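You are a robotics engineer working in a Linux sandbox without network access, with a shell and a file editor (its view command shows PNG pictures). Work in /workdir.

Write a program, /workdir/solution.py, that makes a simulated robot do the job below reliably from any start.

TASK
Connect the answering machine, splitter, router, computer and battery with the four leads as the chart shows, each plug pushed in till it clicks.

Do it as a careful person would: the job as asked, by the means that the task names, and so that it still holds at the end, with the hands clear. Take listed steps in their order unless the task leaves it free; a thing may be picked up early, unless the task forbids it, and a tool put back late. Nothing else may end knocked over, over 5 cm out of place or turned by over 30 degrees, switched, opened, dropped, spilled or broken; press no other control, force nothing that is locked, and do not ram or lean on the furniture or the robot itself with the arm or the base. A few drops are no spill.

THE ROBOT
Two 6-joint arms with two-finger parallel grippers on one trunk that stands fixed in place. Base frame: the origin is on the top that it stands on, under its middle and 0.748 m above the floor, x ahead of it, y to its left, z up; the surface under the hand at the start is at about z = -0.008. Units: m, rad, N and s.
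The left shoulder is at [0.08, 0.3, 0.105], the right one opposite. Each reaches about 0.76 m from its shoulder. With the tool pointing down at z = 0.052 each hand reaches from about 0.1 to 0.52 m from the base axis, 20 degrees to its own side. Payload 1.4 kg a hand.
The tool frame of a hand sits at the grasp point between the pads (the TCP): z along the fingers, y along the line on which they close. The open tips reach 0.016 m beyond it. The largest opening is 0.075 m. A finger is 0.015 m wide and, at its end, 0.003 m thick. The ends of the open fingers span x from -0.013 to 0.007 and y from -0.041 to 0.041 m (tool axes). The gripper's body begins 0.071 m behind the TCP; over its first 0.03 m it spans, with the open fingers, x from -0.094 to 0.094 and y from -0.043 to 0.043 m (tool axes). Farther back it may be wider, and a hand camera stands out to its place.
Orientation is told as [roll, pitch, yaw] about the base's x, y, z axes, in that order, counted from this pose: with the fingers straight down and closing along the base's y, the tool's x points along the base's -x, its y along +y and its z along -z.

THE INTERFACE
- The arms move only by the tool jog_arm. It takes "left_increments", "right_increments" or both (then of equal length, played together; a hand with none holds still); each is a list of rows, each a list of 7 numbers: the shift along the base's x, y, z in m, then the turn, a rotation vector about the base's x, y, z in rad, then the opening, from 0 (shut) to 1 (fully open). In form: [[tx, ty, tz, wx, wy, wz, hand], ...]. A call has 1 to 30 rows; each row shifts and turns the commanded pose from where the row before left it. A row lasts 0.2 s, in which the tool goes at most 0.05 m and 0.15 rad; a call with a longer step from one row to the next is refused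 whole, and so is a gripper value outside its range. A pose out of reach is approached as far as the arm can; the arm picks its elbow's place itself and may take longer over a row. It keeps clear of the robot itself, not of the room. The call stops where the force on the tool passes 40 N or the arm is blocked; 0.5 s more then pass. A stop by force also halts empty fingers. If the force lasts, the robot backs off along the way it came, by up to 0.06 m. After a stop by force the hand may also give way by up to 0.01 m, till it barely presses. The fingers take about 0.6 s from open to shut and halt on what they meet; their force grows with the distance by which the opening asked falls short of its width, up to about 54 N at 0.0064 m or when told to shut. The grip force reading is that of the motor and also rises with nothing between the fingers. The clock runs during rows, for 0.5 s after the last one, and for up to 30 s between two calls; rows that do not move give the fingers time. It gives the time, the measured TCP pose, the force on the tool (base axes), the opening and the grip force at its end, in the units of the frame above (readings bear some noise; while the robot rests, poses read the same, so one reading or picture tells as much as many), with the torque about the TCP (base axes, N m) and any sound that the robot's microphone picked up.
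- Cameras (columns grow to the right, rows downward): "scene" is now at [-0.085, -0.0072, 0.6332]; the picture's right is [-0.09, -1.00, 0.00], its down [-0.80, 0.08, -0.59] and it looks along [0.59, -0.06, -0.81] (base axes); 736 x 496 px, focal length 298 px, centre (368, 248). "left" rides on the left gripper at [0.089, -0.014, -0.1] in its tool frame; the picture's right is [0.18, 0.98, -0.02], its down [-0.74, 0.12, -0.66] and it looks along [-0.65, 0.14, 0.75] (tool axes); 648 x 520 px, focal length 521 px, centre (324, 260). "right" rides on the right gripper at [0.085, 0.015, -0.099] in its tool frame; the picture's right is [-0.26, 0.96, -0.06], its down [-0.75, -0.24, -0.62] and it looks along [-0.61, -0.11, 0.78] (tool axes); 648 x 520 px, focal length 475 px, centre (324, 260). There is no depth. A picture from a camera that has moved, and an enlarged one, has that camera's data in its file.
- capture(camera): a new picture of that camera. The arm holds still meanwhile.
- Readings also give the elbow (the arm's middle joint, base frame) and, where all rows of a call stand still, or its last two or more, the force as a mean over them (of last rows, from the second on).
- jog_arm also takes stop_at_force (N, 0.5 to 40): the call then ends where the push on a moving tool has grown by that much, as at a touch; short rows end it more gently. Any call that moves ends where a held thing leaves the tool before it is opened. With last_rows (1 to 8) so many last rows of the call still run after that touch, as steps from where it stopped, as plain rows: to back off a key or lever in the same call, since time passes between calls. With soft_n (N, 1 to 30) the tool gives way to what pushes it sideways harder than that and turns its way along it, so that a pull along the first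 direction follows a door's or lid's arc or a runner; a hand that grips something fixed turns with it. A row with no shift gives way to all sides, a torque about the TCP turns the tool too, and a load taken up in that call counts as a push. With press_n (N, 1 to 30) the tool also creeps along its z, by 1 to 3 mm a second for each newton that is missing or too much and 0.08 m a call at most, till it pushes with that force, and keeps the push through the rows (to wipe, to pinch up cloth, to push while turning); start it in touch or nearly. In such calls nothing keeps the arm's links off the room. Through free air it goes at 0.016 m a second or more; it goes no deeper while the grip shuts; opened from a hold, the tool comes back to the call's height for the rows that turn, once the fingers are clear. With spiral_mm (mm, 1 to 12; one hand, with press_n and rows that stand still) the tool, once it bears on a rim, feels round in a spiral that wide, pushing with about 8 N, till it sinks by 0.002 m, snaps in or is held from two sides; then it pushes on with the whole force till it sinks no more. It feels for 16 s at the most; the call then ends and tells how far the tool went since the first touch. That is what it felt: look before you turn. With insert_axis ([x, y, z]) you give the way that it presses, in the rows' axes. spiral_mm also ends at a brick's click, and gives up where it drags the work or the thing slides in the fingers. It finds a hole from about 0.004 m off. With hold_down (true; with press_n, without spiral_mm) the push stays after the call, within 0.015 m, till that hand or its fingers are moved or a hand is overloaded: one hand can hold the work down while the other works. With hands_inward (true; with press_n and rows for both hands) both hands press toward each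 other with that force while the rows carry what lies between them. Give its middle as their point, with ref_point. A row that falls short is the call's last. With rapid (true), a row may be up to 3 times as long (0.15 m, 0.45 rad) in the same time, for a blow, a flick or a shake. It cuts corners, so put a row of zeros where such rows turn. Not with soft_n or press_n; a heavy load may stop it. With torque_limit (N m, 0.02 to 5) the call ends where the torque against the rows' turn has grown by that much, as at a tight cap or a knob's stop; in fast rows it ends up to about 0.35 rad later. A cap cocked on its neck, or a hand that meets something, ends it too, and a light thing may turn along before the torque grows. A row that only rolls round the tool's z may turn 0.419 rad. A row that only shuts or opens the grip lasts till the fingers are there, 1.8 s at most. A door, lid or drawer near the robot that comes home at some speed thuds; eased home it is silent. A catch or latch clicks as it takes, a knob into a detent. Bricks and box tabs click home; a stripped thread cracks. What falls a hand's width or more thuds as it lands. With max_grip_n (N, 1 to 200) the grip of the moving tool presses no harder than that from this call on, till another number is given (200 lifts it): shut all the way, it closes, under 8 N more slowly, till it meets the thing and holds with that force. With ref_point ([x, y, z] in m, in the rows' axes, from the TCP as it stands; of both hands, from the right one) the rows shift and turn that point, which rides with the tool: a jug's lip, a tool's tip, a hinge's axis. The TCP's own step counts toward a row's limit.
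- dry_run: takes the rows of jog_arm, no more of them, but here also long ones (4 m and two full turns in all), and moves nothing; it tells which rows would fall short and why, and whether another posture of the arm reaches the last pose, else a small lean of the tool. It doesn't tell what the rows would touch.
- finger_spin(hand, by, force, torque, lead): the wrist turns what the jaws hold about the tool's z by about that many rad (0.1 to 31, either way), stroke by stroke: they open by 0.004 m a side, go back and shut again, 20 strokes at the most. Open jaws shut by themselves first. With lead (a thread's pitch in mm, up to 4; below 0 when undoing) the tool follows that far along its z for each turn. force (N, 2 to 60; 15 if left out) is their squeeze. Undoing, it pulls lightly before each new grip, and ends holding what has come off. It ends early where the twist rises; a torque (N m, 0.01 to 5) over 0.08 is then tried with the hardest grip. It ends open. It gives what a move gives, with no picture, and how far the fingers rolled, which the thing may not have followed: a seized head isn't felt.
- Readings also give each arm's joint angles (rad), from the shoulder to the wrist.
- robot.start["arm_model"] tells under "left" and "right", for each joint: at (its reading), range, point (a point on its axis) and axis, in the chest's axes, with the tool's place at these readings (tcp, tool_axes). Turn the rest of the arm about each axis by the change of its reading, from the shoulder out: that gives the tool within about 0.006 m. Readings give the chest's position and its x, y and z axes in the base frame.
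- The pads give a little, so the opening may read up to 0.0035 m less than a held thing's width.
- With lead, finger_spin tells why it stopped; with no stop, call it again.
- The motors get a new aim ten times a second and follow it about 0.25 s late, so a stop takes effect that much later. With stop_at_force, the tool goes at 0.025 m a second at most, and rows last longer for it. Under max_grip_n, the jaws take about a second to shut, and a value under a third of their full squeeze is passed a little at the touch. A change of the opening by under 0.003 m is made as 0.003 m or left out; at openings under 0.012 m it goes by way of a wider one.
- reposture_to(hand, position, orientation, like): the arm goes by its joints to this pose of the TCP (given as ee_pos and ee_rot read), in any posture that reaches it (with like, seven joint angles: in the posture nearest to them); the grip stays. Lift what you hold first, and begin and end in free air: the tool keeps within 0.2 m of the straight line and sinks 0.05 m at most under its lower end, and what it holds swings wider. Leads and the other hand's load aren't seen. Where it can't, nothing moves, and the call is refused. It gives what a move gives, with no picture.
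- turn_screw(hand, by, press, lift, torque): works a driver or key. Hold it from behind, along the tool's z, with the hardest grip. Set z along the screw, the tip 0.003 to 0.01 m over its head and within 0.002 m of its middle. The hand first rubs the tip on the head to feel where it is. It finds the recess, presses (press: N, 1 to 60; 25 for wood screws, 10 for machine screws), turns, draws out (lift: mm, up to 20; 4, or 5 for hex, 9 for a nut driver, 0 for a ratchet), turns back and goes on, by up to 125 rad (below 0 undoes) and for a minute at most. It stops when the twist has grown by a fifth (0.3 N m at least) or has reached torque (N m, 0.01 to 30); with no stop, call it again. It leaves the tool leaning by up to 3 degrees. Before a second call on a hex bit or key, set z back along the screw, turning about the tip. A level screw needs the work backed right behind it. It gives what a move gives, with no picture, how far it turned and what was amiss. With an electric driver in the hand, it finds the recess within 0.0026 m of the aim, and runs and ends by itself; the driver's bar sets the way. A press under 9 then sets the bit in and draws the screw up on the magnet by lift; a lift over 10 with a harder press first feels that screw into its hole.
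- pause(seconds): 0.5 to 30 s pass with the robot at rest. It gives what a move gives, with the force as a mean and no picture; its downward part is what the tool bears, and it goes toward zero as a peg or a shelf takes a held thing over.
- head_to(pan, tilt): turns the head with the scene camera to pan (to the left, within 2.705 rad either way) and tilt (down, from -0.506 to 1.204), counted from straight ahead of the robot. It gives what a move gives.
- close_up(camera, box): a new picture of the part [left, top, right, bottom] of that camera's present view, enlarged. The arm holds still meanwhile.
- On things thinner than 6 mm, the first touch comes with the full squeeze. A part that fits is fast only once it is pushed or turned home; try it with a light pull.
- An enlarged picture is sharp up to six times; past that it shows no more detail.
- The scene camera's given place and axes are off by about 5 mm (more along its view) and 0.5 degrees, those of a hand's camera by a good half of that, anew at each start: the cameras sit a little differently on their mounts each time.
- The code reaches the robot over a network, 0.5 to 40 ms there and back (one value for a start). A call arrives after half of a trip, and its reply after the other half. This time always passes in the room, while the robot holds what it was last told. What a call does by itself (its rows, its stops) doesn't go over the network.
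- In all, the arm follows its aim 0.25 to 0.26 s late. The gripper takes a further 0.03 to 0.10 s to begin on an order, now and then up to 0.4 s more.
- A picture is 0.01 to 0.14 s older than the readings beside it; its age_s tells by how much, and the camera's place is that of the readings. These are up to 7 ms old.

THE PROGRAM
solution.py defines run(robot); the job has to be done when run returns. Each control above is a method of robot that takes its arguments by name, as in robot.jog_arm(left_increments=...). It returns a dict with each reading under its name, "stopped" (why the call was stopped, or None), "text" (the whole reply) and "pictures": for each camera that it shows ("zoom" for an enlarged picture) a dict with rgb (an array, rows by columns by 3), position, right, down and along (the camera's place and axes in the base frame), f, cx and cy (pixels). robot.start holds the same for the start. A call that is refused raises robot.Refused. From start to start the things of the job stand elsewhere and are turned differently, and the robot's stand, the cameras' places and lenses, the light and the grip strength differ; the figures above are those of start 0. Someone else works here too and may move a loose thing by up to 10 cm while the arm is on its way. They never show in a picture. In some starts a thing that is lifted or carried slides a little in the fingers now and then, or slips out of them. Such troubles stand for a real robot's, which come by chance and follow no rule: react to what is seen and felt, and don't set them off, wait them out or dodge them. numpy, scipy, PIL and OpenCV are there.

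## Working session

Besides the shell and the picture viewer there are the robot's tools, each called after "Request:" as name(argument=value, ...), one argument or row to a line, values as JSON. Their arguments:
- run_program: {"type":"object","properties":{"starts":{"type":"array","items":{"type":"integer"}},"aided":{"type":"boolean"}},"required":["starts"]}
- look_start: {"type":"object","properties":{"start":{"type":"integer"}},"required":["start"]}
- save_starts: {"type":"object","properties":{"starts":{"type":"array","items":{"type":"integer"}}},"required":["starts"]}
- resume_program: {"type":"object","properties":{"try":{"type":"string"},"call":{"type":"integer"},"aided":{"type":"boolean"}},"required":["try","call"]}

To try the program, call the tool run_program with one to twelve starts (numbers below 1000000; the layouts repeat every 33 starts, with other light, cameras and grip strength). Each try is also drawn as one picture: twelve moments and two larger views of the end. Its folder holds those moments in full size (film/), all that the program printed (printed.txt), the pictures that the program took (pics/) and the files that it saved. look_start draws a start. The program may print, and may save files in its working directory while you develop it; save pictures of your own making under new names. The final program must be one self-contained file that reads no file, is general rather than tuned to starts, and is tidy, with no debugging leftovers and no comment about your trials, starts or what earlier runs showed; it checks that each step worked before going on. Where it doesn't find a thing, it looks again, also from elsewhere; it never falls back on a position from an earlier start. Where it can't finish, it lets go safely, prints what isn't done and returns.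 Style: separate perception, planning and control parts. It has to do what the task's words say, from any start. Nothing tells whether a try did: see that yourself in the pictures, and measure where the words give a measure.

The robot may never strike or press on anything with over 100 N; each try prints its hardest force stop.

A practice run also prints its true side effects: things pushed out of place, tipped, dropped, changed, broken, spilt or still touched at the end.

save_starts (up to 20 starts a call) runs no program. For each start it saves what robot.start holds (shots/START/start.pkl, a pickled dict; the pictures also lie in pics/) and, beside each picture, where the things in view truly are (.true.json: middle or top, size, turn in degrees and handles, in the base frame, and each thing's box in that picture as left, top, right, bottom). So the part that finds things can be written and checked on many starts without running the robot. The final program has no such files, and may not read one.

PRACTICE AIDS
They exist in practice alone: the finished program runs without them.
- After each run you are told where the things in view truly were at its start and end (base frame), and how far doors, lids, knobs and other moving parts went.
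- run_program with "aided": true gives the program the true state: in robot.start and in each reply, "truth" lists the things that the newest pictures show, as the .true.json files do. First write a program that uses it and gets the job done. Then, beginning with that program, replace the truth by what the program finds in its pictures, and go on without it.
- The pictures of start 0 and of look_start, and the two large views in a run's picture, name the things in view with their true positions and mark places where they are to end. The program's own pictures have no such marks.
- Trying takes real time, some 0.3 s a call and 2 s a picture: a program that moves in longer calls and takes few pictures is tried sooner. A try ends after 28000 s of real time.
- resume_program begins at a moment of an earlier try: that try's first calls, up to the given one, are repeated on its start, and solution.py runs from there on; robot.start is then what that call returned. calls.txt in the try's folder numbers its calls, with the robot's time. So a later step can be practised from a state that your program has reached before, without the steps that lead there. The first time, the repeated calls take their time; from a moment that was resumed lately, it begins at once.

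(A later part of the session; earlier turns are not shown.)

```bash
cd /workdir; d=$(ls -d runs/*|tail -1); grep -v "^left_\|^right_\|^chest" $d/log.txt; ls $d/dbg
```

```text
 #3 1.7 l d[-148.7    2.8   -1.8] [249.7 299.7 110. ] [-0.1  0.7  0. ] F [ 2.7 -0.7  1.8] op 74.9 0.1  
 #4 2.8 l d[0. 0. 0.] [249.7 299.2 109.8] [-0.1  0.7 -0.1] F [0.8 0.8 1.2] op 45.0 0.0  
  fit#5 grip sup 0.83 n 264 off [ 0.4  0.3 -0.2  3.1  0.3 -1.1]
 #6 6.7 l d[-199.7  300.8   40.2] [ 51.1 601.5 149.6] [  0.1 -29.1  91.4] F [ 0.9 -1.1 -0.2] op 45.0 0.1  
 #7 8.4 r d[-149.3   -3.6  -16.8] [ 252.6 -300.2  111.6] [ 0.3  0.  -0.1] F [2.5 0.1 1.6] op 74.9 0.1  
 #8 9.6 r d[0. 0. 0.] [ 250.2 -300.7  110.4] [ 0.   0.  -0.1] F [ 1.4  0.4 -1. ] op 45.0 0.0  
  fit#9 grip sup 0.84 n 246 off [-0.3  0.3 -2.1  3.4 -1.1  0.7]
 #10 13.5 r d[-200.2 -299.3   39.6] [  52.9 -597.   148.6] [  0.1 -28.5 -91.3] F [ 0.7  2.5 -1.5] op 45.0 0.0  
  fit#12 panel sup 0.75 n 804 off [ 1.2  0.2 -0.9 -0.4  0.2  0.2]
P [419.7  50.2  -7.1] [0.  0.  4.2]
 #13 21.1 l d[ 258.7 -419.   -76.7] [305.5 184.3  73.2] [ -0.2 -23.3   4.5] F [-1.1  1.   1.4] op 45.0 0.0  
 #14 21.9 l d[0. 0. 0.] [305.5 184.4  73.3] [ -0.2 -23.3   4.5] F [-0.1  0.1  0. ] op 45.0 0.1  
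  fit#15 panel sup 0.90 n 981 off [ 0.4  0.1  0.3 -0.5  1.5  1.4]
 #16 23.4 l d[ 6.5 -5.5 -9.4] [311.  178.8  59. ] [  0.3 -28.2 -10.8] F [ 1.2 -0.8  0.8] op 36.0 0.1  
  fit#17 panel sup 0.74 n 1168 off [ 0.8  0.2  1.6 -1.  -0.1  0.8]
  fit#17 plug sup 0.87 n 122 off [-0.4 -0.9  0.6 -0.1  0.   0.3]
plug [328.4 170.5  -0.4] [ -0.1   0.  -10.3]
 #18 24.5 l d[ -4.1  -5.  -28.1] [310.2 174.6  31.6] [ -0.4 -29.2 -10.1] F [ 1.9 -2.6  1.1] op 36.0 0.1  
 #19 25.4 l d[-2.7 -0.2 -2.2] [307.6 173.3  28.1] [ -0.1 -28.6 -10.5] F [-0.2  0.7  0.2] op 36.0 0.0  
  fit#20 panel sup 0.73 n 836 off [-0.7  1.5  1.3 -0.6 -0.9  0.2]
  fit#20 plug sup 0.82 n 123 off [-0.   0.  -0.5  0.2 -0.4 -0. ]
plug [328.2 170.8  -1. ] [  0.1  -0.2 -10.3]
 #21 26.7 l d[ -2.2   0.3 -15.8] [306.2 175.8  10.7] [  0.  -28.3 -10.1] F [-0.5  0.7  0. ] op 24.1 0.1  
 #22 27.7 l d[ 0.3 -0.9 -0.9] [305.9 173.9   9.3] [  0.1 -28.7 -10.3] F [-0.9  1.7 -0.1] op 24.1 0.1  
 #23 28.8 l d[ 0.  0. -1.] [305.9 174.    9.2] [  0.  -28.8 -10.3] F [0.  1.5 0.8] op 24.1 0.0  
 #24 29.9 l d[ 0.  0. -1.] [306.  174.2   9.2] [  0.  -28.8 -10.2] F [-0.4  0.2  1.2] op 24.1 0.0  
 #25 31.0 l d[ 0.  0. -1.] [306.  174.1   9.1] [  0.  -28.7 -10.3] F [-1.3  0.5  5.8] op 23.8 0.1  
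 #26 32.2 l d[ 0.  0. -1.] [305.9 174.1   9.1] [ -0.  -28.7 -10.3] F [-1.8  0.9  4.9] op 23.8 0.0  
 #27 33.3 l d[ 0.  0. -1.] [306.  174.3   9. ] [ -0.  -28.7 -10.1] F [-3.2  1.1  7.3] op 23.8 0.1  
 #28 34.4 l d[ 0.  0. -1.] [305.8 174.    8.9] [ -0.  -28.7 -10.2] F [-2.6  0.6  8.7] op 23.8 0.2  
 #29 35.5 l d[ 0.  0. -1.] [305.7 173.8   8.7] [ -0.  -28.7 -10.2] F [-2.   2.1  8.2] op 23.8 0.0  
 #30 36.6 l d[ 0.  0. -1.] [305.8 174.1   8.8] [  0.  -28.7 -10.2] F [-3.   1.6 10.2] op 23.8 0.1  
 #31 37.8 l d[ 0.  0. -1.] [305.9 174.3   8.7] [  0.  -28.7 -10.2] F [-3.6  2.4 12.2] op 23.8 0.1  
 #32 38.9 l d[ 0.  0. -1.] [306.1 174.5   8.8] [  0.  -28.7 -10.2] F [-4.2  0.3 12.1] op 23.8 0.1  
 #33 40.0 l d[ 0.  0. -1.] [306.1 174.5   8.8] [  0.  -28.7 -10.2] F [-3.8  2.3 12.6] op 23.8 0.1  
 #34 41.1 l d[ 0.  0. -1.] [306.  174.5   8.6] [ -0.  -28.7 -10.2] F [-6.1  3.1 15.4] op 23.8 0.1  
  fit#35 panel sup 0.89 n 357 off [-1.6  0.  -0.9 -0.1  0.3  0.2]
[-103.2  132.    17.1] [180.   28.5 165.5]
 #36 42.1 l d[0. 0. 8.] [307.  174.   10.7] [  0.  -28.5 -10.4] F [-1.8  1.5  5.1] op 23.8 0.1  
hold0 [-0.5  0.7 -2.1] [-0.  -0.1  0.1]
 #37 43.3 l d[0. 0. 0.] [307.5 172.8  10.4] [ -0.5 -29.  -10.2] F [-0.3 -0.2  4.1] op 11.9 54.2  
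 #38 44.6 l d[ 0.1 -0.1 49.9] [303.4 175.3  55.4] [ -0.2 -27.9 -10.4] F [ 0.5  0.8 -1.5] op 11.9 53.9  
  fit#39 plug sup 0.82 n 223 off [ 0.5  0.3 -1.4 -0.4 -0.  -0.4]
hold [ 1.   0.1 -1.4] [-0.2 -0.1 -0.2]
 #40 45.9 l d[ 49.1 -16.4  -5.8] [354.6 156.5  51.7] [  0.1 -29.1   4.6] F [ 2.1 -1.9  1.1] op 11.9 54.4  
 #41 46.6 l d[0. 0. 0.] [354.3 155.8  51.1] [  0.1 -29.1   4.5] F [-0.1  0.  -0.8] op 11.9 54.2  
  fit#42 panel sup 0.66 n 1169 off [ 0.5  0.4 -0.2  0.1  0.9  0.2]
tip [-23.4  -3.    1.2] [-0.2 -0.   0. ]
 #43 48.3 l d[12.2  3.6 -0.9] [362.7 160.3  48.4] [  0.4 -28.3   4.3] F [-1.  -0.4 -0.7] op 11.9 53.8  
 #44 49.2 l d[ 4.9 -0.   1.3] [368.8 160.   50.5] [  0.2 -28.7   4.3] F [0.2 0.2 0.2] op 11.9 54.5  
 #45 50.2 l d[ 0.1  0.  -0.5] [369.5 160.3  49.8] [  0.4 -28.7   4.3] F [-1.5  0.3  0.4] op 11.9 53.9  
 #46 50.9 l d[0. 0. 0.] [369.5 160.3  49.8] [  0.4 -28.7   4.3] F [-1.7  0.8 -0.7] op 11.9 54.0  
  fit#47 panel sup 0.66 n 1135 off [ 0.9 -1.1 -0.4  0.5  0.3  0.3]
tip [-8.  -0.8 -0.1] [ 0.  -0.  -0.1]
 #48 52.1 l d[4.  1.1 0.1] [372.1 160.8  49.5] [  0.3 -28.6   4.2] F [-0.9  0.1 -0.9] op 11.9 54.1  
 #49 53.1 l d[ 1.4 -0.1  0.3] [373.9 160.2  50.5] [  0.2 -28.7   4.3] F [-1.8 -0.1  0.1] op 11.9 54.4  
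 #50 54.0 l d[-0.   0.3 -0.5] [374.3 160.4  50.6] [  0.2 -28.9   4.3] F [-0.8 -0.4 -0.2] op 11.9 54.0  
 #51 54.9 l d[-0.3  0.2 -0.6] [374.9 160.7  50. ] [  0.2 -28.9   4.3] F [ 0.8 -1.1  0.4] op 11.9 53.9  
 #52 55.6 l d[0. 0. 0.] [375.  160.6  49.9] [  0.3 -28.9   4.3] F [-0.6  0.2 -0.4] op 11.9 53.6  
  fit#53 panel sup 0.61 n 1145 off [-0.1  0.  -0.1  0.   0.4  0.2]
tip [-1.7  0.   0.3] [ 0.  -0.2 -0. ]
 #54 56.9 l d[-1.  -0.1 -0.1] [374.4 161.   49.6] [ -0.  -28.2   4.5] F [-0.3 -0.3 -0.9] op 11.9 53.6  
 #55 57.8 l d[-0.5 -0.4  0.3] [374.1 160.5  49.2] [  0.1 -28.3   4.5] F [ 0.2  0.7 -0.2] op 11.9 54.4  
 #56 58.9 l d[-0.2 -0.   0.5] [373.9 160.1  49.8] [  0.3 -28.6   4.6] F [ 4.  -1.9  0. ] op 11.9 53.8  
 #57 59.9 l d[-0.1  0.4  0. ] [374.1 160.2  49.7] [  0.3 -28.6   4.6] F [ 0.4  0.  -0.3] op 11.9 54.1  
tip [-2.6 -0.1 -0. ] [ 0.1 -0.1  0.3]
  fit#58 plug sup 0.81 n 223 off [ 0.2  0.2 -0.1  0.3 -0.   0.6]
hold [ 1.4  0.3 -1.5] [-0.  -0.2  0.1]
 #59 78.5 l d[0. 0. 0.] [385.9 165.7  53.6] [  1.5 -14.8  -0.1] F [-12.7  -5.7   8.2] op 12.2 54.4 {'press_n': 28, 'spiral_mm': 4} {'the left tool went since the first touch': [0.0022, 0.0022, 0.0024]}
time_s: 78.5
left joints allow a turn about the tool's z of: [2.618, -1.571]
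the left tool went since the first touch: [0.0022, 0.0022, 0.0024]
head pan, tilt: [-0.002, 1.0]
  fit#60 panel sup 0.92 n 898 off [ 2.3 -2.5 -0.7  1.6  1.   0.3]
  fit#61 plug sup 0.72 n 239 off [ 0.2 -0.2 -0.3 -1.7 -3.3 -0.8]
hold [1.7 0.1 1.1] [-1.  -9.6 -0.3]
end [-6.2  0.8  0.9] [-0.1  4.8 -4.4]
 #62 80.1 l d[0. 0. 0.] [383.5 158.7  54.3] [ -0.6 -14.4  -0.3] F [-12.4  -7.    7.9] op 24.5 0.1  
 #63 81.3 l d[-9.7 -0.4 27.5] [388.1 168.3  64. ] [  1.1 -16.    0.6] F [-9.4 -2.5 -4.5] op 24.8 0.0  
 #65 83.8 l d[-93.1 244.5  89. ] [354.6 412.7 174.4] [  2.6 -35.6  25. ] F [-2.2 -1.4 -2.7] op 25.2 0.2  
005_1_grip.jpg
009_2_grip.jpg
012_3_panel.jpg
015_4_panel.jpg
017_5_panel.jpg
017_6_plug.jpg
020_7_panel.jpg
020_8_plug.jpg
035_9_panel.jpg
039_10_plug.jpg
042_11_panel.jpg
047_12_panel.jpg
053_13_panel.jpg
058_14_plug.jpg
060_15_panel.jpg
061_16_plug.jpg
```

```bash
cd /workdir && ls && ls src runs && cat build.sh && cat src/1_geometry.py src/2_shapes.py
```

```text
__pycache__
build.sh
bundle.py
dev.py
e1.py
ex.py
hooks.py
kin.py
mont.py
pics
runs
shots
sol.py
solution.py
src
start0
tile.py
tmp
viz.py
runs:
002_start1
004_start0
005_start0
006_start21
006_start22
006_start7
006_start8
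007_start0
007_start20
007_start8
008_start0

src:
1_geometry.py
2_shapes.py
3_fit.py
4_scene.py
5_kin.py
7_arm.py
#!/bin/bash
cd /workdir; cat src/[0-9]*.py > sol.py
"""Connect five devices with four leads, as their wiring chart shows.

Parts: geometry, shapes of the things, perception, planning, control, and the job itself.
Poses are 4 x 4 matrices, twists are (shift, turn) 6-vectors; units are m, rad, N and s.
"""
import itertools
from collections import namedtuple
from functools import cached_property

import cv2
import numpy as np
from scipy import ndimage
from scipy.spatial import ConvexHull
from scipy.spatial.transform import Rotation

# ======================================================================================
# Geometry
# ======================================================================================

MM = 0.001
DEG = np.pi / 180


def frame(place=(0, 0, 0), turn=(0, 0, 0)):
    """The pose at a place, turned by a rotation vector or matrix."""
    pose = np.eye(4)
    turn = np.asarray(turn, float)
    pose[:3, :3] = turn if turn.ndim == 2 else cv2.Rodrigues(turn)[0]
    pose[:3, 3] = place
    return pose


def inverse(pose):
    return frame(-pose[:3, :3].T @ pose[:3, 3], pose[:3, :3].T)


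def transform(pose, points):
    return np.asarray(points) @ pose[:3, :3].T + pose[:3, 3]


def raised(pose, height):
    return frame((0, 0, height)) @ pose


def heading(pose):
    return np.arctan2(pose[1, 0], pose[0, 0])


def wrap(angle):
    return (angle + np.pi) % (2 * np.pi) - np.pi


def unit(vectors):
    return vectors / np.maximum(np.linalg.norm(vectors, axis=-1, keepdims=True), 1e-12)


def difference(goal, pose):
    """The shift and the turn on the spot that take a pose to a goal."""
    turn = Rotation.from_matrix(goal[:3, :3] @ pose[:3, :3].T).as_rotvec()
    return np.r_[goal[:3, 3] - pose[:3, 3], turn]


def stepped(pose, step):
    """The pose after a shift and a turn on the spot."""
    return frame(pose[:3, 3] + step[:3], frame(turn=step[3:])[:3, :3] @ pose[:3, :3])


def screw(twist):
    """The motion that a twist makes."""
    shift, turn = twist[:3], twist[3:]
    swing = np.cross(turn, shift)
    return frame(shift + swing / 2 + np.cross(turn, swing) / 6, turn)


def twists(pose, shifts=1.0, turns=1.0):
    """Six twists (columns): shifts along and turns about the axes of a pose, of given sizes."""
    axes = pose[:3, :3]
    basis = np.block([[axes, np.cross(pose[:3, 3], axes.T).T], [np.zeros((3, 3)), axes]])
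    return basis * np.r_[np.broadcast_to(shifts, 3), np.broadcast_to(turns, 3)]


def grid(*axes):
    return np.array(list(itertools.product(*axes)), float)


class Solid:
    """A convex body."""

    def __init__(self, corners):
        self.corners = np.asarray(corners, float)
        hull = ConvexHull(self.corners)
        self.faces = hull.equations
        self.planes = np.unique(hull.equations.round(6), axis=0)
        ridges = [(face, other, *np.delete(hull.simplices[face], k))
                  for face, others in enumerate(hull.neighbors)
                  for k, other in enumerate(others) if face < other]
        self.sides, self.ends = np.hsplit(np.array(ridges), 2)
        self.sharp = np.prod(self.faces[self.sides, :3], axis=1).sum(axis=1) < 0.5

    def lines(self, eye):
        """The outline and the sharp ridges that an eye sees, as pairs of points."""
        seen = (self.faces @ np.r_[eye, 1] > 0)[self.sides].sum(axis=1)
        return self.corners[self.ends[(seen == 1) | (seen == 2) & self.sharp]]

    def clearance(self, points):
        """How far points lie outside the body, at least."""
        return (points @ self.planes[:, :3].T + self.planes[:, 3]).max(axis=-1)

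    def hides(self, eye, points, margin=-0.1 * MM):
        """Which points the body, grown by a margin, hides from an eye."""
        rate = (points - eye) @ self.planes[:, :3].T + 1e-15
        crossing = (margin - self.planes @ np.r_[eye, 1]) / rate
        enter = np.where(rate < 0, crossing, 0).max(axis=1)
        leave = np.where(rate > 0, crossing, 1).min(axis=1)
        return enter < leave


def box(xs, ys, zs, radius=0.0):
    """A box with the given extents and rounded edges."""
    corners = grid(xs, ys, zs)
    if not radius:
        return Solid(corners)
    outward = np.sign(corners - corners.mean(axis=0))[:, None]
    octant = unit(np.array([p for p in grid(*[range(4)] * 3) if p.sum() == 3]))
    return Solid((corners[:, None] + radius * outward * (octant - 1)).reshape(-1, 3))


def circle(count=16):
    angles = np.arange(count) * 2 * np.pi / count
    return np.c_[np.cos(angles), np.sin(angles)]


def cone(xs, radii):
    """A round body along x."""
    return Solid([(x, *(radius * p)) for x, radius in zip(xs, radii) for p in circle()])


class Shape:
    """A thing to look for: convex bodies, and printed loops with the dark side on their left."""

    def __init__(self, solids, loops=()):
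        self.solids = list(solids)
        marks = [np.stack([loop, np.roll(loop, -1, axis=0)], axis=1) for loop in loops]
        self.marks = np.concatenate(marks + [np.zeros((0, 2, 3))])

    def hides(self, eye, points, margin=-0.1 * MM):
        return np.any([solid.hides(eye, points, margin) for solid in self.solids], axis=0)

    def clearance(self, points):
        return np.min([solid.clearance(points) for solid in self.solids], axis=0)

    def edges(self, eye, spacing):
        """Points on the edges, that angle apart: places, directions, and which are printed."""
        lines = np.concatenate([self.marks] + [solid.lines(eye) for solid in self.solids])
        rays = unit(lines - eye)
        span = np.linalg.norm(rays[:, 1] - rays[:, 0], axis=1) + 1e-12
        total = np.cumsum(span)
        at = np.arange(spacing / 2, total[-1], spacing)
        line = np.searchsorted(total, at)
        along = lines[line, 1] - lines[line, 0]
        points = lines[line, 1] - along * ((total[line] - at) / span[line])[:, None]
        return points, unit(along), line < len(self.marks)


# ======================================================================================
# Shapes of the things
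# ======================================================================================
# Panel frame: origin on the table under the middle of the devices' fronts, x into the
# sockets, z up.  Plug frame: origin where nose and body meet, x along the nose, z up.

Device = namedtuple("Device", "middle width depth top shade vents")
Socket = namedtuple("Socket", "device label y kind")
Kind = namedtuple("Kind", "length nose hole round")

BOARD = ((-0.022, 0.134), (-0.3714, 0.3714), (0.0005, 0.012))
DEVICES = {
    "answering machine": Device(0.276, 0.140, 0.115, 0.078, 0.25, None),
    "splitter": Device(0.1355, 0.0952, 0.070, 0.078, 0.9, None),
    "router": Device(-0.0121, 0.1554, 0.115, 0.078, 1.0, (0.058, 0.00985, 0.056)),
    "computer": Device(-0.1677, 0.1102, 0.110, 0.078, 0.55, (0.0553, 0.00945, 0.0397)),
    "battery": Device(-0.2961, 0.0996, 0.120, 0.0868, 0.15, None),
}
PHONE = Kind(0.011, (0.0096, 0.0064), (0.0110, 0.0077), False)
NETWORK = Kind(0.011, (0.0117, 0.0079), (0.0131, 0.0090), False)
POWER = Kind(0.009, (0.0055, 0.0055), (0.0065, 0.0065), True)
SOCKET_FRONT, SOCKET_HEIGHT, SOCKET_RIM = -0.0007, 0.046, 0.0009
CHART = {
    "white": (Socket("answering machine", "LINE", 0.2560, PHONE),
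              Socket("splitter", "PHONE", 0.1578, PHONE)),
    "grey": (Socket("splitter", "MODEM", 0.1136, PHONE),
             Socket("router", "DSL", 0.0380, PHONE)),
    "yellow": (Socket("router", "LAN", -0.0121, NETWORK),
               Socket("computer", "LAN", -0.1676, NETWORK)),
    "black": (Socket("router", "POWER", -0.0622, POWER),
              Socket("battery", "OUTPUT", -0.2760, POWER)),
}
SOCKETS = [socket for pair in CHART.values() for socket in pair]

# The labels' letters: advance and pen strokes (x, y, x, y, ...) in hundredths of an em.
LETTERS = {
    "A": (72, (10, 6, 36, 63, 63, 6), (20, 23, 52, 23)),
    "D": (72, (14, 6, 14, 63, 35, 63, 54, 55, 61, 35, 54, 14, 35, 6, 14, 6)),
    "E": (67, (54, 63, 14, 63, 14, 6, 56, 6), (14, 35, 51, 35)),
    "H": (72, (14, 6, 14, 63), (58, 6, 58, 63), (14, 35, 58, 35)),
    "I": (28, (14, 6, 14, 63)),
    "L": (61, (14, 63, 14, 6, 51, 6)),
    "M": (83, (13, 6, 13, 63, 19, 63, 42, 6, 64, 63, 70, 63, 70, 6)),
    "N": (72, (13, 6, 13, 63, 17, 63, 55, 6, 59, 6, 59, 63)),
    "O": (78, (39, 5, 19, 13, 11, 35, 19, 56, 39, 64, 59, 56, 66, 35, 59, 13, 39, 5)),
    "P": (67, (14, 6, 14, 63, 40, 63, 52, 59, 56, 47, 52, 35, 40, 30, 14, 30)),
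    "R": (72, (14, 6, 14, 63, 43, 63, 55, 59, 59, 48, 54, 36, 43, 32, 14, 32), (43, 32, 60, 6)),
    "S": (67, (53, 53, 47, 62, 33, 64, 19, 61, 13, 50, 19, 41, 47, 30, 55, 20, 49, 8, 33, 5,
               18, 8, 10, 17)),
    "T": (61, (8, 63, 53, 63), (31, 63, 31, 6)),
    "U": (72, (13, 63, 13, 25, 19, 10, 36, 5, 52, 10, 59, 25, 59, 63)),
    "W": (94, (8, 63, 25, 6, 47, 63, 69, 6, 86, 63)),
}
LABEL_RISE, LABEL_EM, LABEL_WIDTH = 0.0177, 0.0128, 0.036
SQUARE = np.array([(-1, -1), (1, -1), (1, 1), (-1, 1)], float)


def label_loops(text):
    """The outlines of a label about its middle (right, up), with the ink on their left."""
    ink, cursor = np.zeros((100, 100 * len(text)), np.uint8), 10
    for letter in text:
        advance, *strokes = LETTERS[letter]
        cv2.polylines(ink, [np.reshape(s, (-1, 2)) + (cursor, 15) for s in strokes], False, 1)
        cursor += advance
    ink = cv2.dilate(ink, np.ones((11, 15), np.uint8))
    left, low, width, height = cv2.boundingRect(ink)
    middle = (left + (width - 1) / 2, low + (height - 1) / 2)
    scale = min(LABEL_EM / 100, LABEL_WIDTH / (width - 1))
    outlines, _ = cv2.findContours(ink, cv2.RETR_LIST, cv2.CHAIN_APPROX_NONE)
    return [(cv2.approxPolyDP(o, 1.0, True)[::-1, 0] - middle) * scale for o in outlines]


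def mouth(socket):
    """The socket's mouth in the panel frame; a plug that is home has this pose."""
    return frame((SOCKET_FRONT, socket.y, SOCKET_HEIGHT))


def socket_loops(socket):
    """The hole, its light rim and its label, on the device's front."""
    shade = DEVICES[socket.device].shade
    form = circle() if socket.kind.round else SQUARE
    half = np.array(socket.kind.hole) / 2
    loops = [form * half]
    if shade < 0.4:
        loops.append(form[::-1] * (half + SOCKET_RIM))
    for loop in label_loops(socket.label):
        loops.append((loop if shade > 0.7 else loop[::-1]) + (0, LABEL_RISE))
    return [transform(mouth(socket), loop @ [(0, -1, 0), (0, 0, 1)]) for loop in loops]


def device_box(device, radius=0.0):
    sides = (device.middle - device.width / 2, device.middle + device.width / 2)
    return box((0, device.depth), sides, (0.0125, device.top), radius)


def panel_shape():
    solids = [box(*BOARD, 0.002)]
    loops = [loop for socket in SOCKETS for loop in socket_loops(socket)]
    for device in DEVICES.values():
        tab = (device.middle - 0.012, device.middle + 0.012)
        solids += [device_box(device, 0.0028), box((-0.0183, 0.004), tab, (0.012, 0.0147), 0.0005)]
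        if device.vents:
            first, pitch, reach = device.vents
            loops += [np.c_[SQUARE * (0.002, reach) + (first + k * pitch, device.middle),
                            [device.top] * 4] for k in range(5)]
    return Shape(solids, loops)


PLUG_LENGTH, PLUG_WIDTH, PLUG_HEIGHT, BOOT_LENGTH = 0.026, 0.013, 0.012, 0.010


def plug_shape(kind):
    both = np.array([-0.5, 0.5])
    body = box((-PLUG_LENGTH, 0), both * PLUG_WIDTH, both * PLUG_HEIGHT, 0.002)
    boot = cone((-PLUG_LENGTH - BOOT_LENGTH, MM - PLUG_LENGTH), (0.0028, 0.0042))
    if kind.round:
        nose = cone((0, kind.length), [kind.nose[0] / 2] * 2)
    else:
        nose = box((0, kind.length), both * kind.nose[0], both * kind.nose[1])
    return Shape([body, nose, boot])


def gripper_shape(opening):
    """The fingers and the gripper's body, in the tool frame."""
    # Each wedge is given by its two ends: z, least and most x, inner and outer y, in mm.
    wedges = (((13.6, -6.2, 5.1, -0.2, 2.7), (-60, -77.5, 4.9, 2.5, 16.8)),
              ((-2.2, -14.4, 5.0, 3.0, 4.0), (-60, -56.0, 5.4, 6.0, 27.9)))
    solids = [Solid([(x * MM, side * (opening / 2 + y * MM), end[0] * MM)
                     for end in wedge for x in end[1:3] for y in end[3:]])
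              for side in (1, -1) for wedge in wedges]
    for solid in solids:
        solid.sharp[:] = False
    return Shape(solids + [box((-0.094, 0.007), (-0.066, 0.066), (-0.11, -0.056))])


PANEL = panel_shape()
PLUGS = {lead: plug_shape(pair[0].kind) for lead, pair in CHART.items()}
```

```bash
cd /workdir && cat src/3_fit.py src/4_scene.py src/5_kin.py
```

```text
# ======================================================================================
# Perception: fitting shapes to pictures
# ======================================================================================

DIRECTIONS = 16
Outline = namedtuple("Outline", "pixels normals printed flow")
Fit = namedtuple("Fit", "pose offset information support count score")


class View:
    """A picture with its camera (x right, y down, z along)."""

    def __init__(self, picture):
        self.rgb = np.asarray(picture["rgb"], np.float32)
        self.size = np.array(self.rgb.shape[1::-1])
        self.focal = picture["f"]
        self.centre = np.array([picture["cx"], picture["cy"]]) - 0.5
        left, _, right = np.linalg.svd(np.c_[picture["right"], picture["down"], picture["along"]])
        self.stated = frame(picture["position"], left @ right)

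    def project(self, points):
        return self.centre + self.focal * points[..., :2] / np.maximum(points[..., 2:], 1e-4)

    def rays(self, pixels):
        return np.c_[(pixels - self.centre) / self.focal, np.ones(len(pixels))]

    def shows(self, pixels, border=3):
        return np.all((pixels >= border) & (pixels <= self.size - 1 - border), axis=-1)

    @staticmethod
    def sample(image, pixels):
        return cv2.remap(image, pixels.astype(np.float32), None, cv2.INTER_LINEAR,
                         borderMode=cv2.BORDER_REPLICATE)

    @cached_property
    def channels(self):
        """Brightness and two opponent colours."""
        mix = np.float32([[0.33, 0.45, 0.22], [0.45, 0.0, -0.45], [-0.22, 0.44, -0.22]])
        return cv2.GaussianBlur(self.rgb @ mix.T, (0, 0), 0.9)

    @cached_property
    def slopes(self):
        return [cv2.Scharr(self.channels, -1, *d, scale=1 / 32) for d in ((1, 0), (0, 1))]

    @cached_property
    def faintest(self):
        """The least slope that counts as an edge, well above the picture's grain."""
        return max(1.0, 3.2 * np.median(np.hypot(*self.slopes)[::4, ::4, 0]))

    @cached_property
    def edge_distances(self):
        """Distance to the next edge, by the direction it brightens in; then either way round."""
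        strongest = np.hypot(*self.slopes).argmax(axis=2)[..., None]
        dx, dy = (np.take_along_axis(slope, strongest, 2)[..., 0] for slope in self.slopes)
        edges = cv2.Canny(np.int16(dx * 64), np.int16(dy * 64), 64 * self.faintest,
                          110 * self.faintest, L2gradient=True)
        rows, columns = np.nonzero(edges)
        angles = np.arctan2(dy[rows, columns], dx[rows, columns])
        maps = []
        for k in range(DIRECTIONS):
            alike = np.abs(wrap(angles - k * 2 * np.pi / DIRECTIONS)) < 22 * DEG
            free = np.ones(edges.shape, np.uint8)
            free[rows[alike], columns[alike]] = 0
            maps.append(np.uint8(np.minimum(cv2.distanceTransform(free, cv2.DIST_L2, 3), 63) * 4))
        maps = np.array(maps)
        return np.concatenate([maps, np.minimum(maps, np.roll(maps, DIRECTIONS // 2, axis=0))])


class Matcher:
    """Finds a shape's pose in a camera's frame, near a guess.

    The columns of `spread` are twists, one standard deviation long, by which the guess may be
    off.  `covers` lists what may stand in the way, as (shape, pose, margin).
    """

    def __init__(self, view, shape, guess, spread, covers=(), spacing=3.0):
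        self.view, self.shape, self.guess, self.spread = view, shape, guess, spread
        self.covers, self.spacing = covers, spacing

    def pose(self, offset):
        return screw(self.spread @ offset) @ self.guess

    def outline(self, offset):
        """The edges in sight, and how their pixels flow as the offset changes."""
        view, pose = self.view, self.pose(offset)
        eye = inverse(pose)[:3, 3]
        local, along, printed = self.shape.edges(eye, self.spacing / view.focal)
        points = transform(pose, local)
        seen = np.flatnonzero(view.shows(view.project(points)))
        seen = seen[~self.shape.hides(eye, local[seen])]
        for shape, where, margin in self.covers:
            back = inverse(where)
            seen = seen[~shape.hides(back[:3, 3], transform(back, points[seen]), margin)]
        points, along = points[seen], along[seen] @ pose[:3, :3].T
        pixels = view.project(points)
        ahead = unit(view.project(points + 1e-5 * along) - pixels)
        motion = self.spread[:3].T + np.cross(self.spread[3:].T, points[:, None])
        flow = (view.project(points[:, None] + 1e-3 * motion) - pixels[:, None]) / 1e-3
        return Outline(pixels, ahead[:, ::-1] * (-1, 1), printed[seen], flow)

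    def agreement(self, outline, steps, tolerance):
        """For each step from the outline's offset, how well each of its points meets an edge."""
        pixels = outline.pixels + np.tensordot(steps, outline.flow, (1, 1))
        inside = np.clip(np.rint(pixels), 0, self.view.size - 1).astype(np.int32)
        angles = np.arctan2(outline.normals[:, 1], outline.normals[:, 0])
        layer = np.rint(angles * DIRECTIONS / (2 * np.pi)).astype(int) % DIRECTIONS
        layer += DIRECTIONS * ~outline.printed
        worth = np.float32(np.exp(-0.5 * (np.arange(256) / 4 / tolerance) ** 2))
        return worth[self.view.edge_distances[layer, inside[..., 1], inside[..., 0]]]

    def search(self, outline, count):
        """Promising offsets, from a swarm that gathers where the edges agree."""
        outline = Outline(*(part[::len(part) // 300 + 1] for part in outline))
        metric = np.einsum("nik,njk->ij", outline.flow, outline.flow) / len(outline.flow)
        sizes, modes = np.linalg.eigh(metric)
        sizes = np.sqrt(np.maximum(sizes, 1e-9))
        random = np.random.default_rng(0)
        tolerance = np.clip(sizes[-1] / 3, 2.0, 9.0)
        number = int(np.clip(20 * np.prod(1 + 1.5 * sizes / tolerance), 300, 6000))
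        swarm = random.normal(size=(number, len(sizes))) * 1.3
        while True:
            worth = self.agreement(outline, swarm, tolerance).mean(axis=1)
            swarm = swarm[np.argsort(0.004 * (swarm ** 2).sum(axis=1) - worth)]
            leaders = []
            while len(swarm) and len(leaders) < 10:
                leaders.append(swarm[0])
                apart = np.linalg.norm((swarm - swarm[0]) @ modes * sizes, axis=1)
                swarm = swarm[apart > 1.5 * tolerance + 1]
            if tolerance < 1.8:
                return leaders[:count]
            stir = random.normal(size=(100, len(sizes))) * np.minimum(0.6 * tolerance / sizes, 0.7)
            stir[0] = 0
            swarm = (np.array(leaders)[:, None] + stir @ modes.T).reshape(-1, len(sizes))
            tolerance *= 0.75

    def gaps(self, outline, reach):
        """How far along each normal the likeliest edge lies, and whether there is one."""
        view = self.view
        steps = np.arange(-reach - 0.5, reach + 0.6, 0.5)
        pixels = outline.pixels[:, None] + steps[:, None] * outline.normals[:, None]
        across = sum(view.sample(slope, pixels) * outline.normals[:, k, None, None]
                     for k, slope in enumerate(view.slopes))
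        slope = np.where(outline.printed[:, None], across[..., 0], np.linalg.norm(across, axis=2))
        before, middle, after = slope[:, :-2], slope[:, 1:-1], slope[:, 2:]
        peak = (middle >= before) & (middle > after) & (middle > view.faintest)
        worth = peak * np.sqrt(np.abs(middle)) * np.exp(-(steps[1:-1] / reach) ** 2)
        best = np.arange(len(slope)), worth.argmax(axis=1)
        bend = np.maximum(2 * middle[best] - before[best] - after[best], 1e-6)
        between = np.clip(0.25 * (after[best] - before[best]) / bend, -0.25, 0.25)
        return steps[1:-1][best[1]] + between, peak[best]

    def settle(self, offset):
        """Pull the outline onto the picture's edges."""
        information = np.zeros((len(offset), len(offset)))
        for reach in (5, 3, 2, 2):
            outline = self.outline(offset)
            if len(outline.pixels) < 10:
                return Fit(self.pose(offset), offset, information, 0.0, 0, -1.0)
            rate = np.einsum("nik,nk->ni", outline.flow, outline.normals)
            step = np.zeros(len(offset))
            for _ in range(3):
                moved = outline._replace(pixels=outline.pixels + step @ outline.flow)
                gap, found = self.gaps(moved, reach)
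                weight = found / (1 + (gap / (0.35 * reach)) ** 2) * self.spacing / 4
                information = rate.T @ (rate * weight[:, None])
                step += np.linalg.solve(information + np.eye(len(offset)),
                                        rate.T @ (weight * gap) - offset - step)
            offset = offset + step
        support = float(self.agreement(outline, step[None], 1.5).mean())
        return Fit(self.pose(offset), offset, information, support, len(outline.pixels),
                   support - 0.004 * offset @ offset)

    def best(self, tries=3):
        origin = np.zeros(self.spread.shape[1])
        outline = self.outline(origin)
        starts = self.search(outline, tries) if len(outline.pixels) >= 10 else [origin]
        return max(map(self.settle, starts), key=lambda fit: fit.score)


# ======================================================================================
# Perception: the panel and the leads, from the head
# ======================================================================================


def panel_swatches():
    """Points on and around the panel with their expected brightness and warmth."""
    swatches = []
    for device in DEVICES.values():
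        warmth = 0.4 if device is DEVICES["splitter"] else 0.0
        for y in device.middle + device.width * np.linspace(-0.42, 0.42, 5):
            places = [(0, y, 0.03)] + [(k * device.depth, y, device.top) for k in (0.05, 0.35, 0.9)]
            swatches += [(*place, device.shade, warmth) for place in places]
    for y in np.linspace(*BOARD[1], 26)[1:-1]:
        swatches += [(-0.013, y, BOARD[2][1], np.nan, 1.0), (-0.04, y, 0.0, np.nan, -1.0)]
    return np.hsplit(np.array(swatches), (3, 4))


def correlation(rows, pattern):
    rows, pattern = rows - rows.mean(axis=1, keepdims=True), pattern - pattern.mean()
    return rows @ unit(pattern) / np.sqrt((rows ** 2).sum(axis=1) + 9 * len(pattern))


def guess_panel(view):
    """The panel's rough pose in the base frame, from its pattern of light and dark boxes."""
    points, shade, warmth = panel_swatches()
    boxes = ~np.isnan(shade[:, 0])
    to_camera = inverse(view.stated)
    places = grid(np.arange(0.25, 0.65, 0.008), np.arange(-0.6, 0.6, 0.012), [0])
    found = []
    for yaw in np.arange(-60, 61, 2) * DEG:
        turned = transform(to_camera @ frame(turn=(0, 0, yaw)), points)
        pixels = view.project(turned + (places @ to_camera[:3, :3].T)[:, None])
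        seen = view.sample(view.channels, pixels)
        worth = (correlation(seen[:, boxes, 0], shade[boxes, 0])
                 + correlation(seen[..., 1], warmth[:, 0]))
        found.append((worth.max(), frame(places[worth.argmax()], (0, 0, yaw))))
    return max(found, key=lambda pair: pair[0])[1]


# ======================================================================================
# Planning: the arms' reach
# ======================================================================================

HANDS = {"left": 1, "right": -1}
JOINTS = [0, 1, 3, 4, 5, 6]
FINGERS_DOWN = np.diag([-1.0, 1.0, -1.0])
FULL_OPENING = 0.075


def tool_pose(place, lean=0.0, yaw=0.0, roll=0.0):
    """The tool at a place, its fingers swung forward from straight down by `lean`."""
    return frame(place, Rotation.from_euler("xyz", (roll, -lean, yaw)).as_matrix() @ FINGERS_DOWN)


class Chain:
    """An arm's kinematics, from the model that the robot gives of itself."""

    def __init__(self, start, hand):
        model = start["arm_model"][hand]
        chest = frame(start["chest position"], np.transpose(start["chest axes"]))
        self.rest = np.array(model["at"])[JOINTS]
        self.low, self.high = np.array(model["range"])[JOINTS].T
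        self.points = transform(chest, np.array(model["point"])[JOINTS])
        self.axes = unit(np.array(model["axis"])[JOINTS] @ chest[:3, :3].T)
        turn = Rotation.from_matrix(np.transpose(model["tool_axes"])).as_matrix()
        self.tool = chest @ frame(model["tcp"], turn)

    def forward(self, angles):
        """The tool's pose, and a point on each joint's axis with that axis."""
        motion, points, axes = np.eye(4), [], []
        for point, axis, angle in zip(self.points, self.axes, angles - self.rest):
            points.append(transform(motion, point))
            axes.append(motion[:3, :3] @ axis)
            turn = cv2.Rodrigues(axis * angle)[0]
            motion = motion @ frame(point - turn @ point, turn)
        return motion @ self.tool, np.array(points), np.array(axes)

    def solve(self, pose, angles=None, margin=0.0):
        """Joint angles, a margin inside their ranges, that put the tool at a pose; or None."""
        if angles is None:
            offset = pose[:3, 3] - self.points[0]
            swing = np.arctan2(offset[1], offset[0])
            angles = self.rest.copy()
            angles[0] = swing * np.sign(self.axes[0, 2])
            angles[5] = wrap(heading(pose) + np.pi - swing) * np.sign(self.axes[5, 2])
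        weights = np.array([1, 1, 1, 0.2, 0.2, 0.2])
        for _ in range(20):
            tool, points, axes = self.forward(angles)
            miss = difference(pose, tool) * weights
            if np.linalg.norm(miss) < 0.02 * MM:
                return angles
            rate = np.c_[np.cross(axes, tool[:3, 3] - points), axes] * weights
            step = np.linalg.solve(rate @ rate.T + 1e-5 * np.eye(6), rate @ miss)
            angles = np.clip(angles + step * min(1, 0.5 / np.abs(step).max()),
                             self.low + margin, self.high - margin)
        return None


class Calibration:
    """A Kalman filter on where a hand truly is, for what its motors read.

    Its state: offsets of the six joints, a shift of the arm's foot, a shift of the tool, and a
    twist of slack that is forgotten as the hand moves on.
    """

    SIZES = np.r_[np.array([1.2, 1.2, 1.0, 3.0, 3.0, 3.0]) * DEG, [8 * MM] * 3, [2 * MM] * 3,
                  [0.8 * MM] * 3, [0.45 * DEG] * 3]
    SLACK = np.arange(18) >= 12

    def __init__(self, chain):
        self.chain = chain
        self.state = np.zeros(len(self.SIZES))
        self.covariance = np.diag(self.SIZES ** 2)
        # The joints' offsets turn the hand far more than they shift it.
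        rate = self.rate(chain.rest)[:3]
        shared = self.covariance @ rate.T
        self.covariance -= shared @ np.linalg.solve(rate @ shared + 1e-4 * np.eye(3), shared.T)

    def error(self, angles, state=None):
        """The true tool's pose in the frame of the tool as read."""
        state = self.state if state is None else state
        true = frame(state[6:9]) @ self.chain.forward(angles + state[:6])[0]
        return inverse(self.chain.forward(angles)[0]) @ true @ frame(state[9:12] + state[12:15],
                                                                     state[15:])

    def rate(self, angles):
        back = inverse(self.error(angles))
        return np.transpose([difference(back @ self.error(angles, self.state + step), np.eye(4))
                             for step in 1e-5 * np.eye(len(self.state))]) / 1e-5

    def spread(self, angles):
        """Twists in the tool's frame, one standard deviation long, by which it may be off."""
        rate = self.rate(angles)
        return np.linalg.cholesky(rate @ self.covariance @ rate.T)

    def moved(self, step):
        kept = 0.93 * np.exp(-np.linalg.norm(step[:3]) / 0.08 - np.linalg.norm(step[3:]) / 0.6)
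        keep = np.where(self.SLACK, kept, 1.0)
        self.state = self.state * keep
        self.covariance = (self.covariance * np.outer(keep, keep)
                           + np.diag((1 - keep ** 2) * self.SIZES ** 2))

    def observe(self, angles, offset, information):
        """Take in that the tool was seen at an offset, in units of its spread."""
        gain = np.linalg.solve(self.spread(angles), self.rate(angles) @ self.covariance).T
        self.state = self.state + gain @ offset
        learnt = np.eye(6) - np.linalg.inv(np.eye(6) + information)
        self.covariance = self.covariance - gain @ learnt @ gain.T
```

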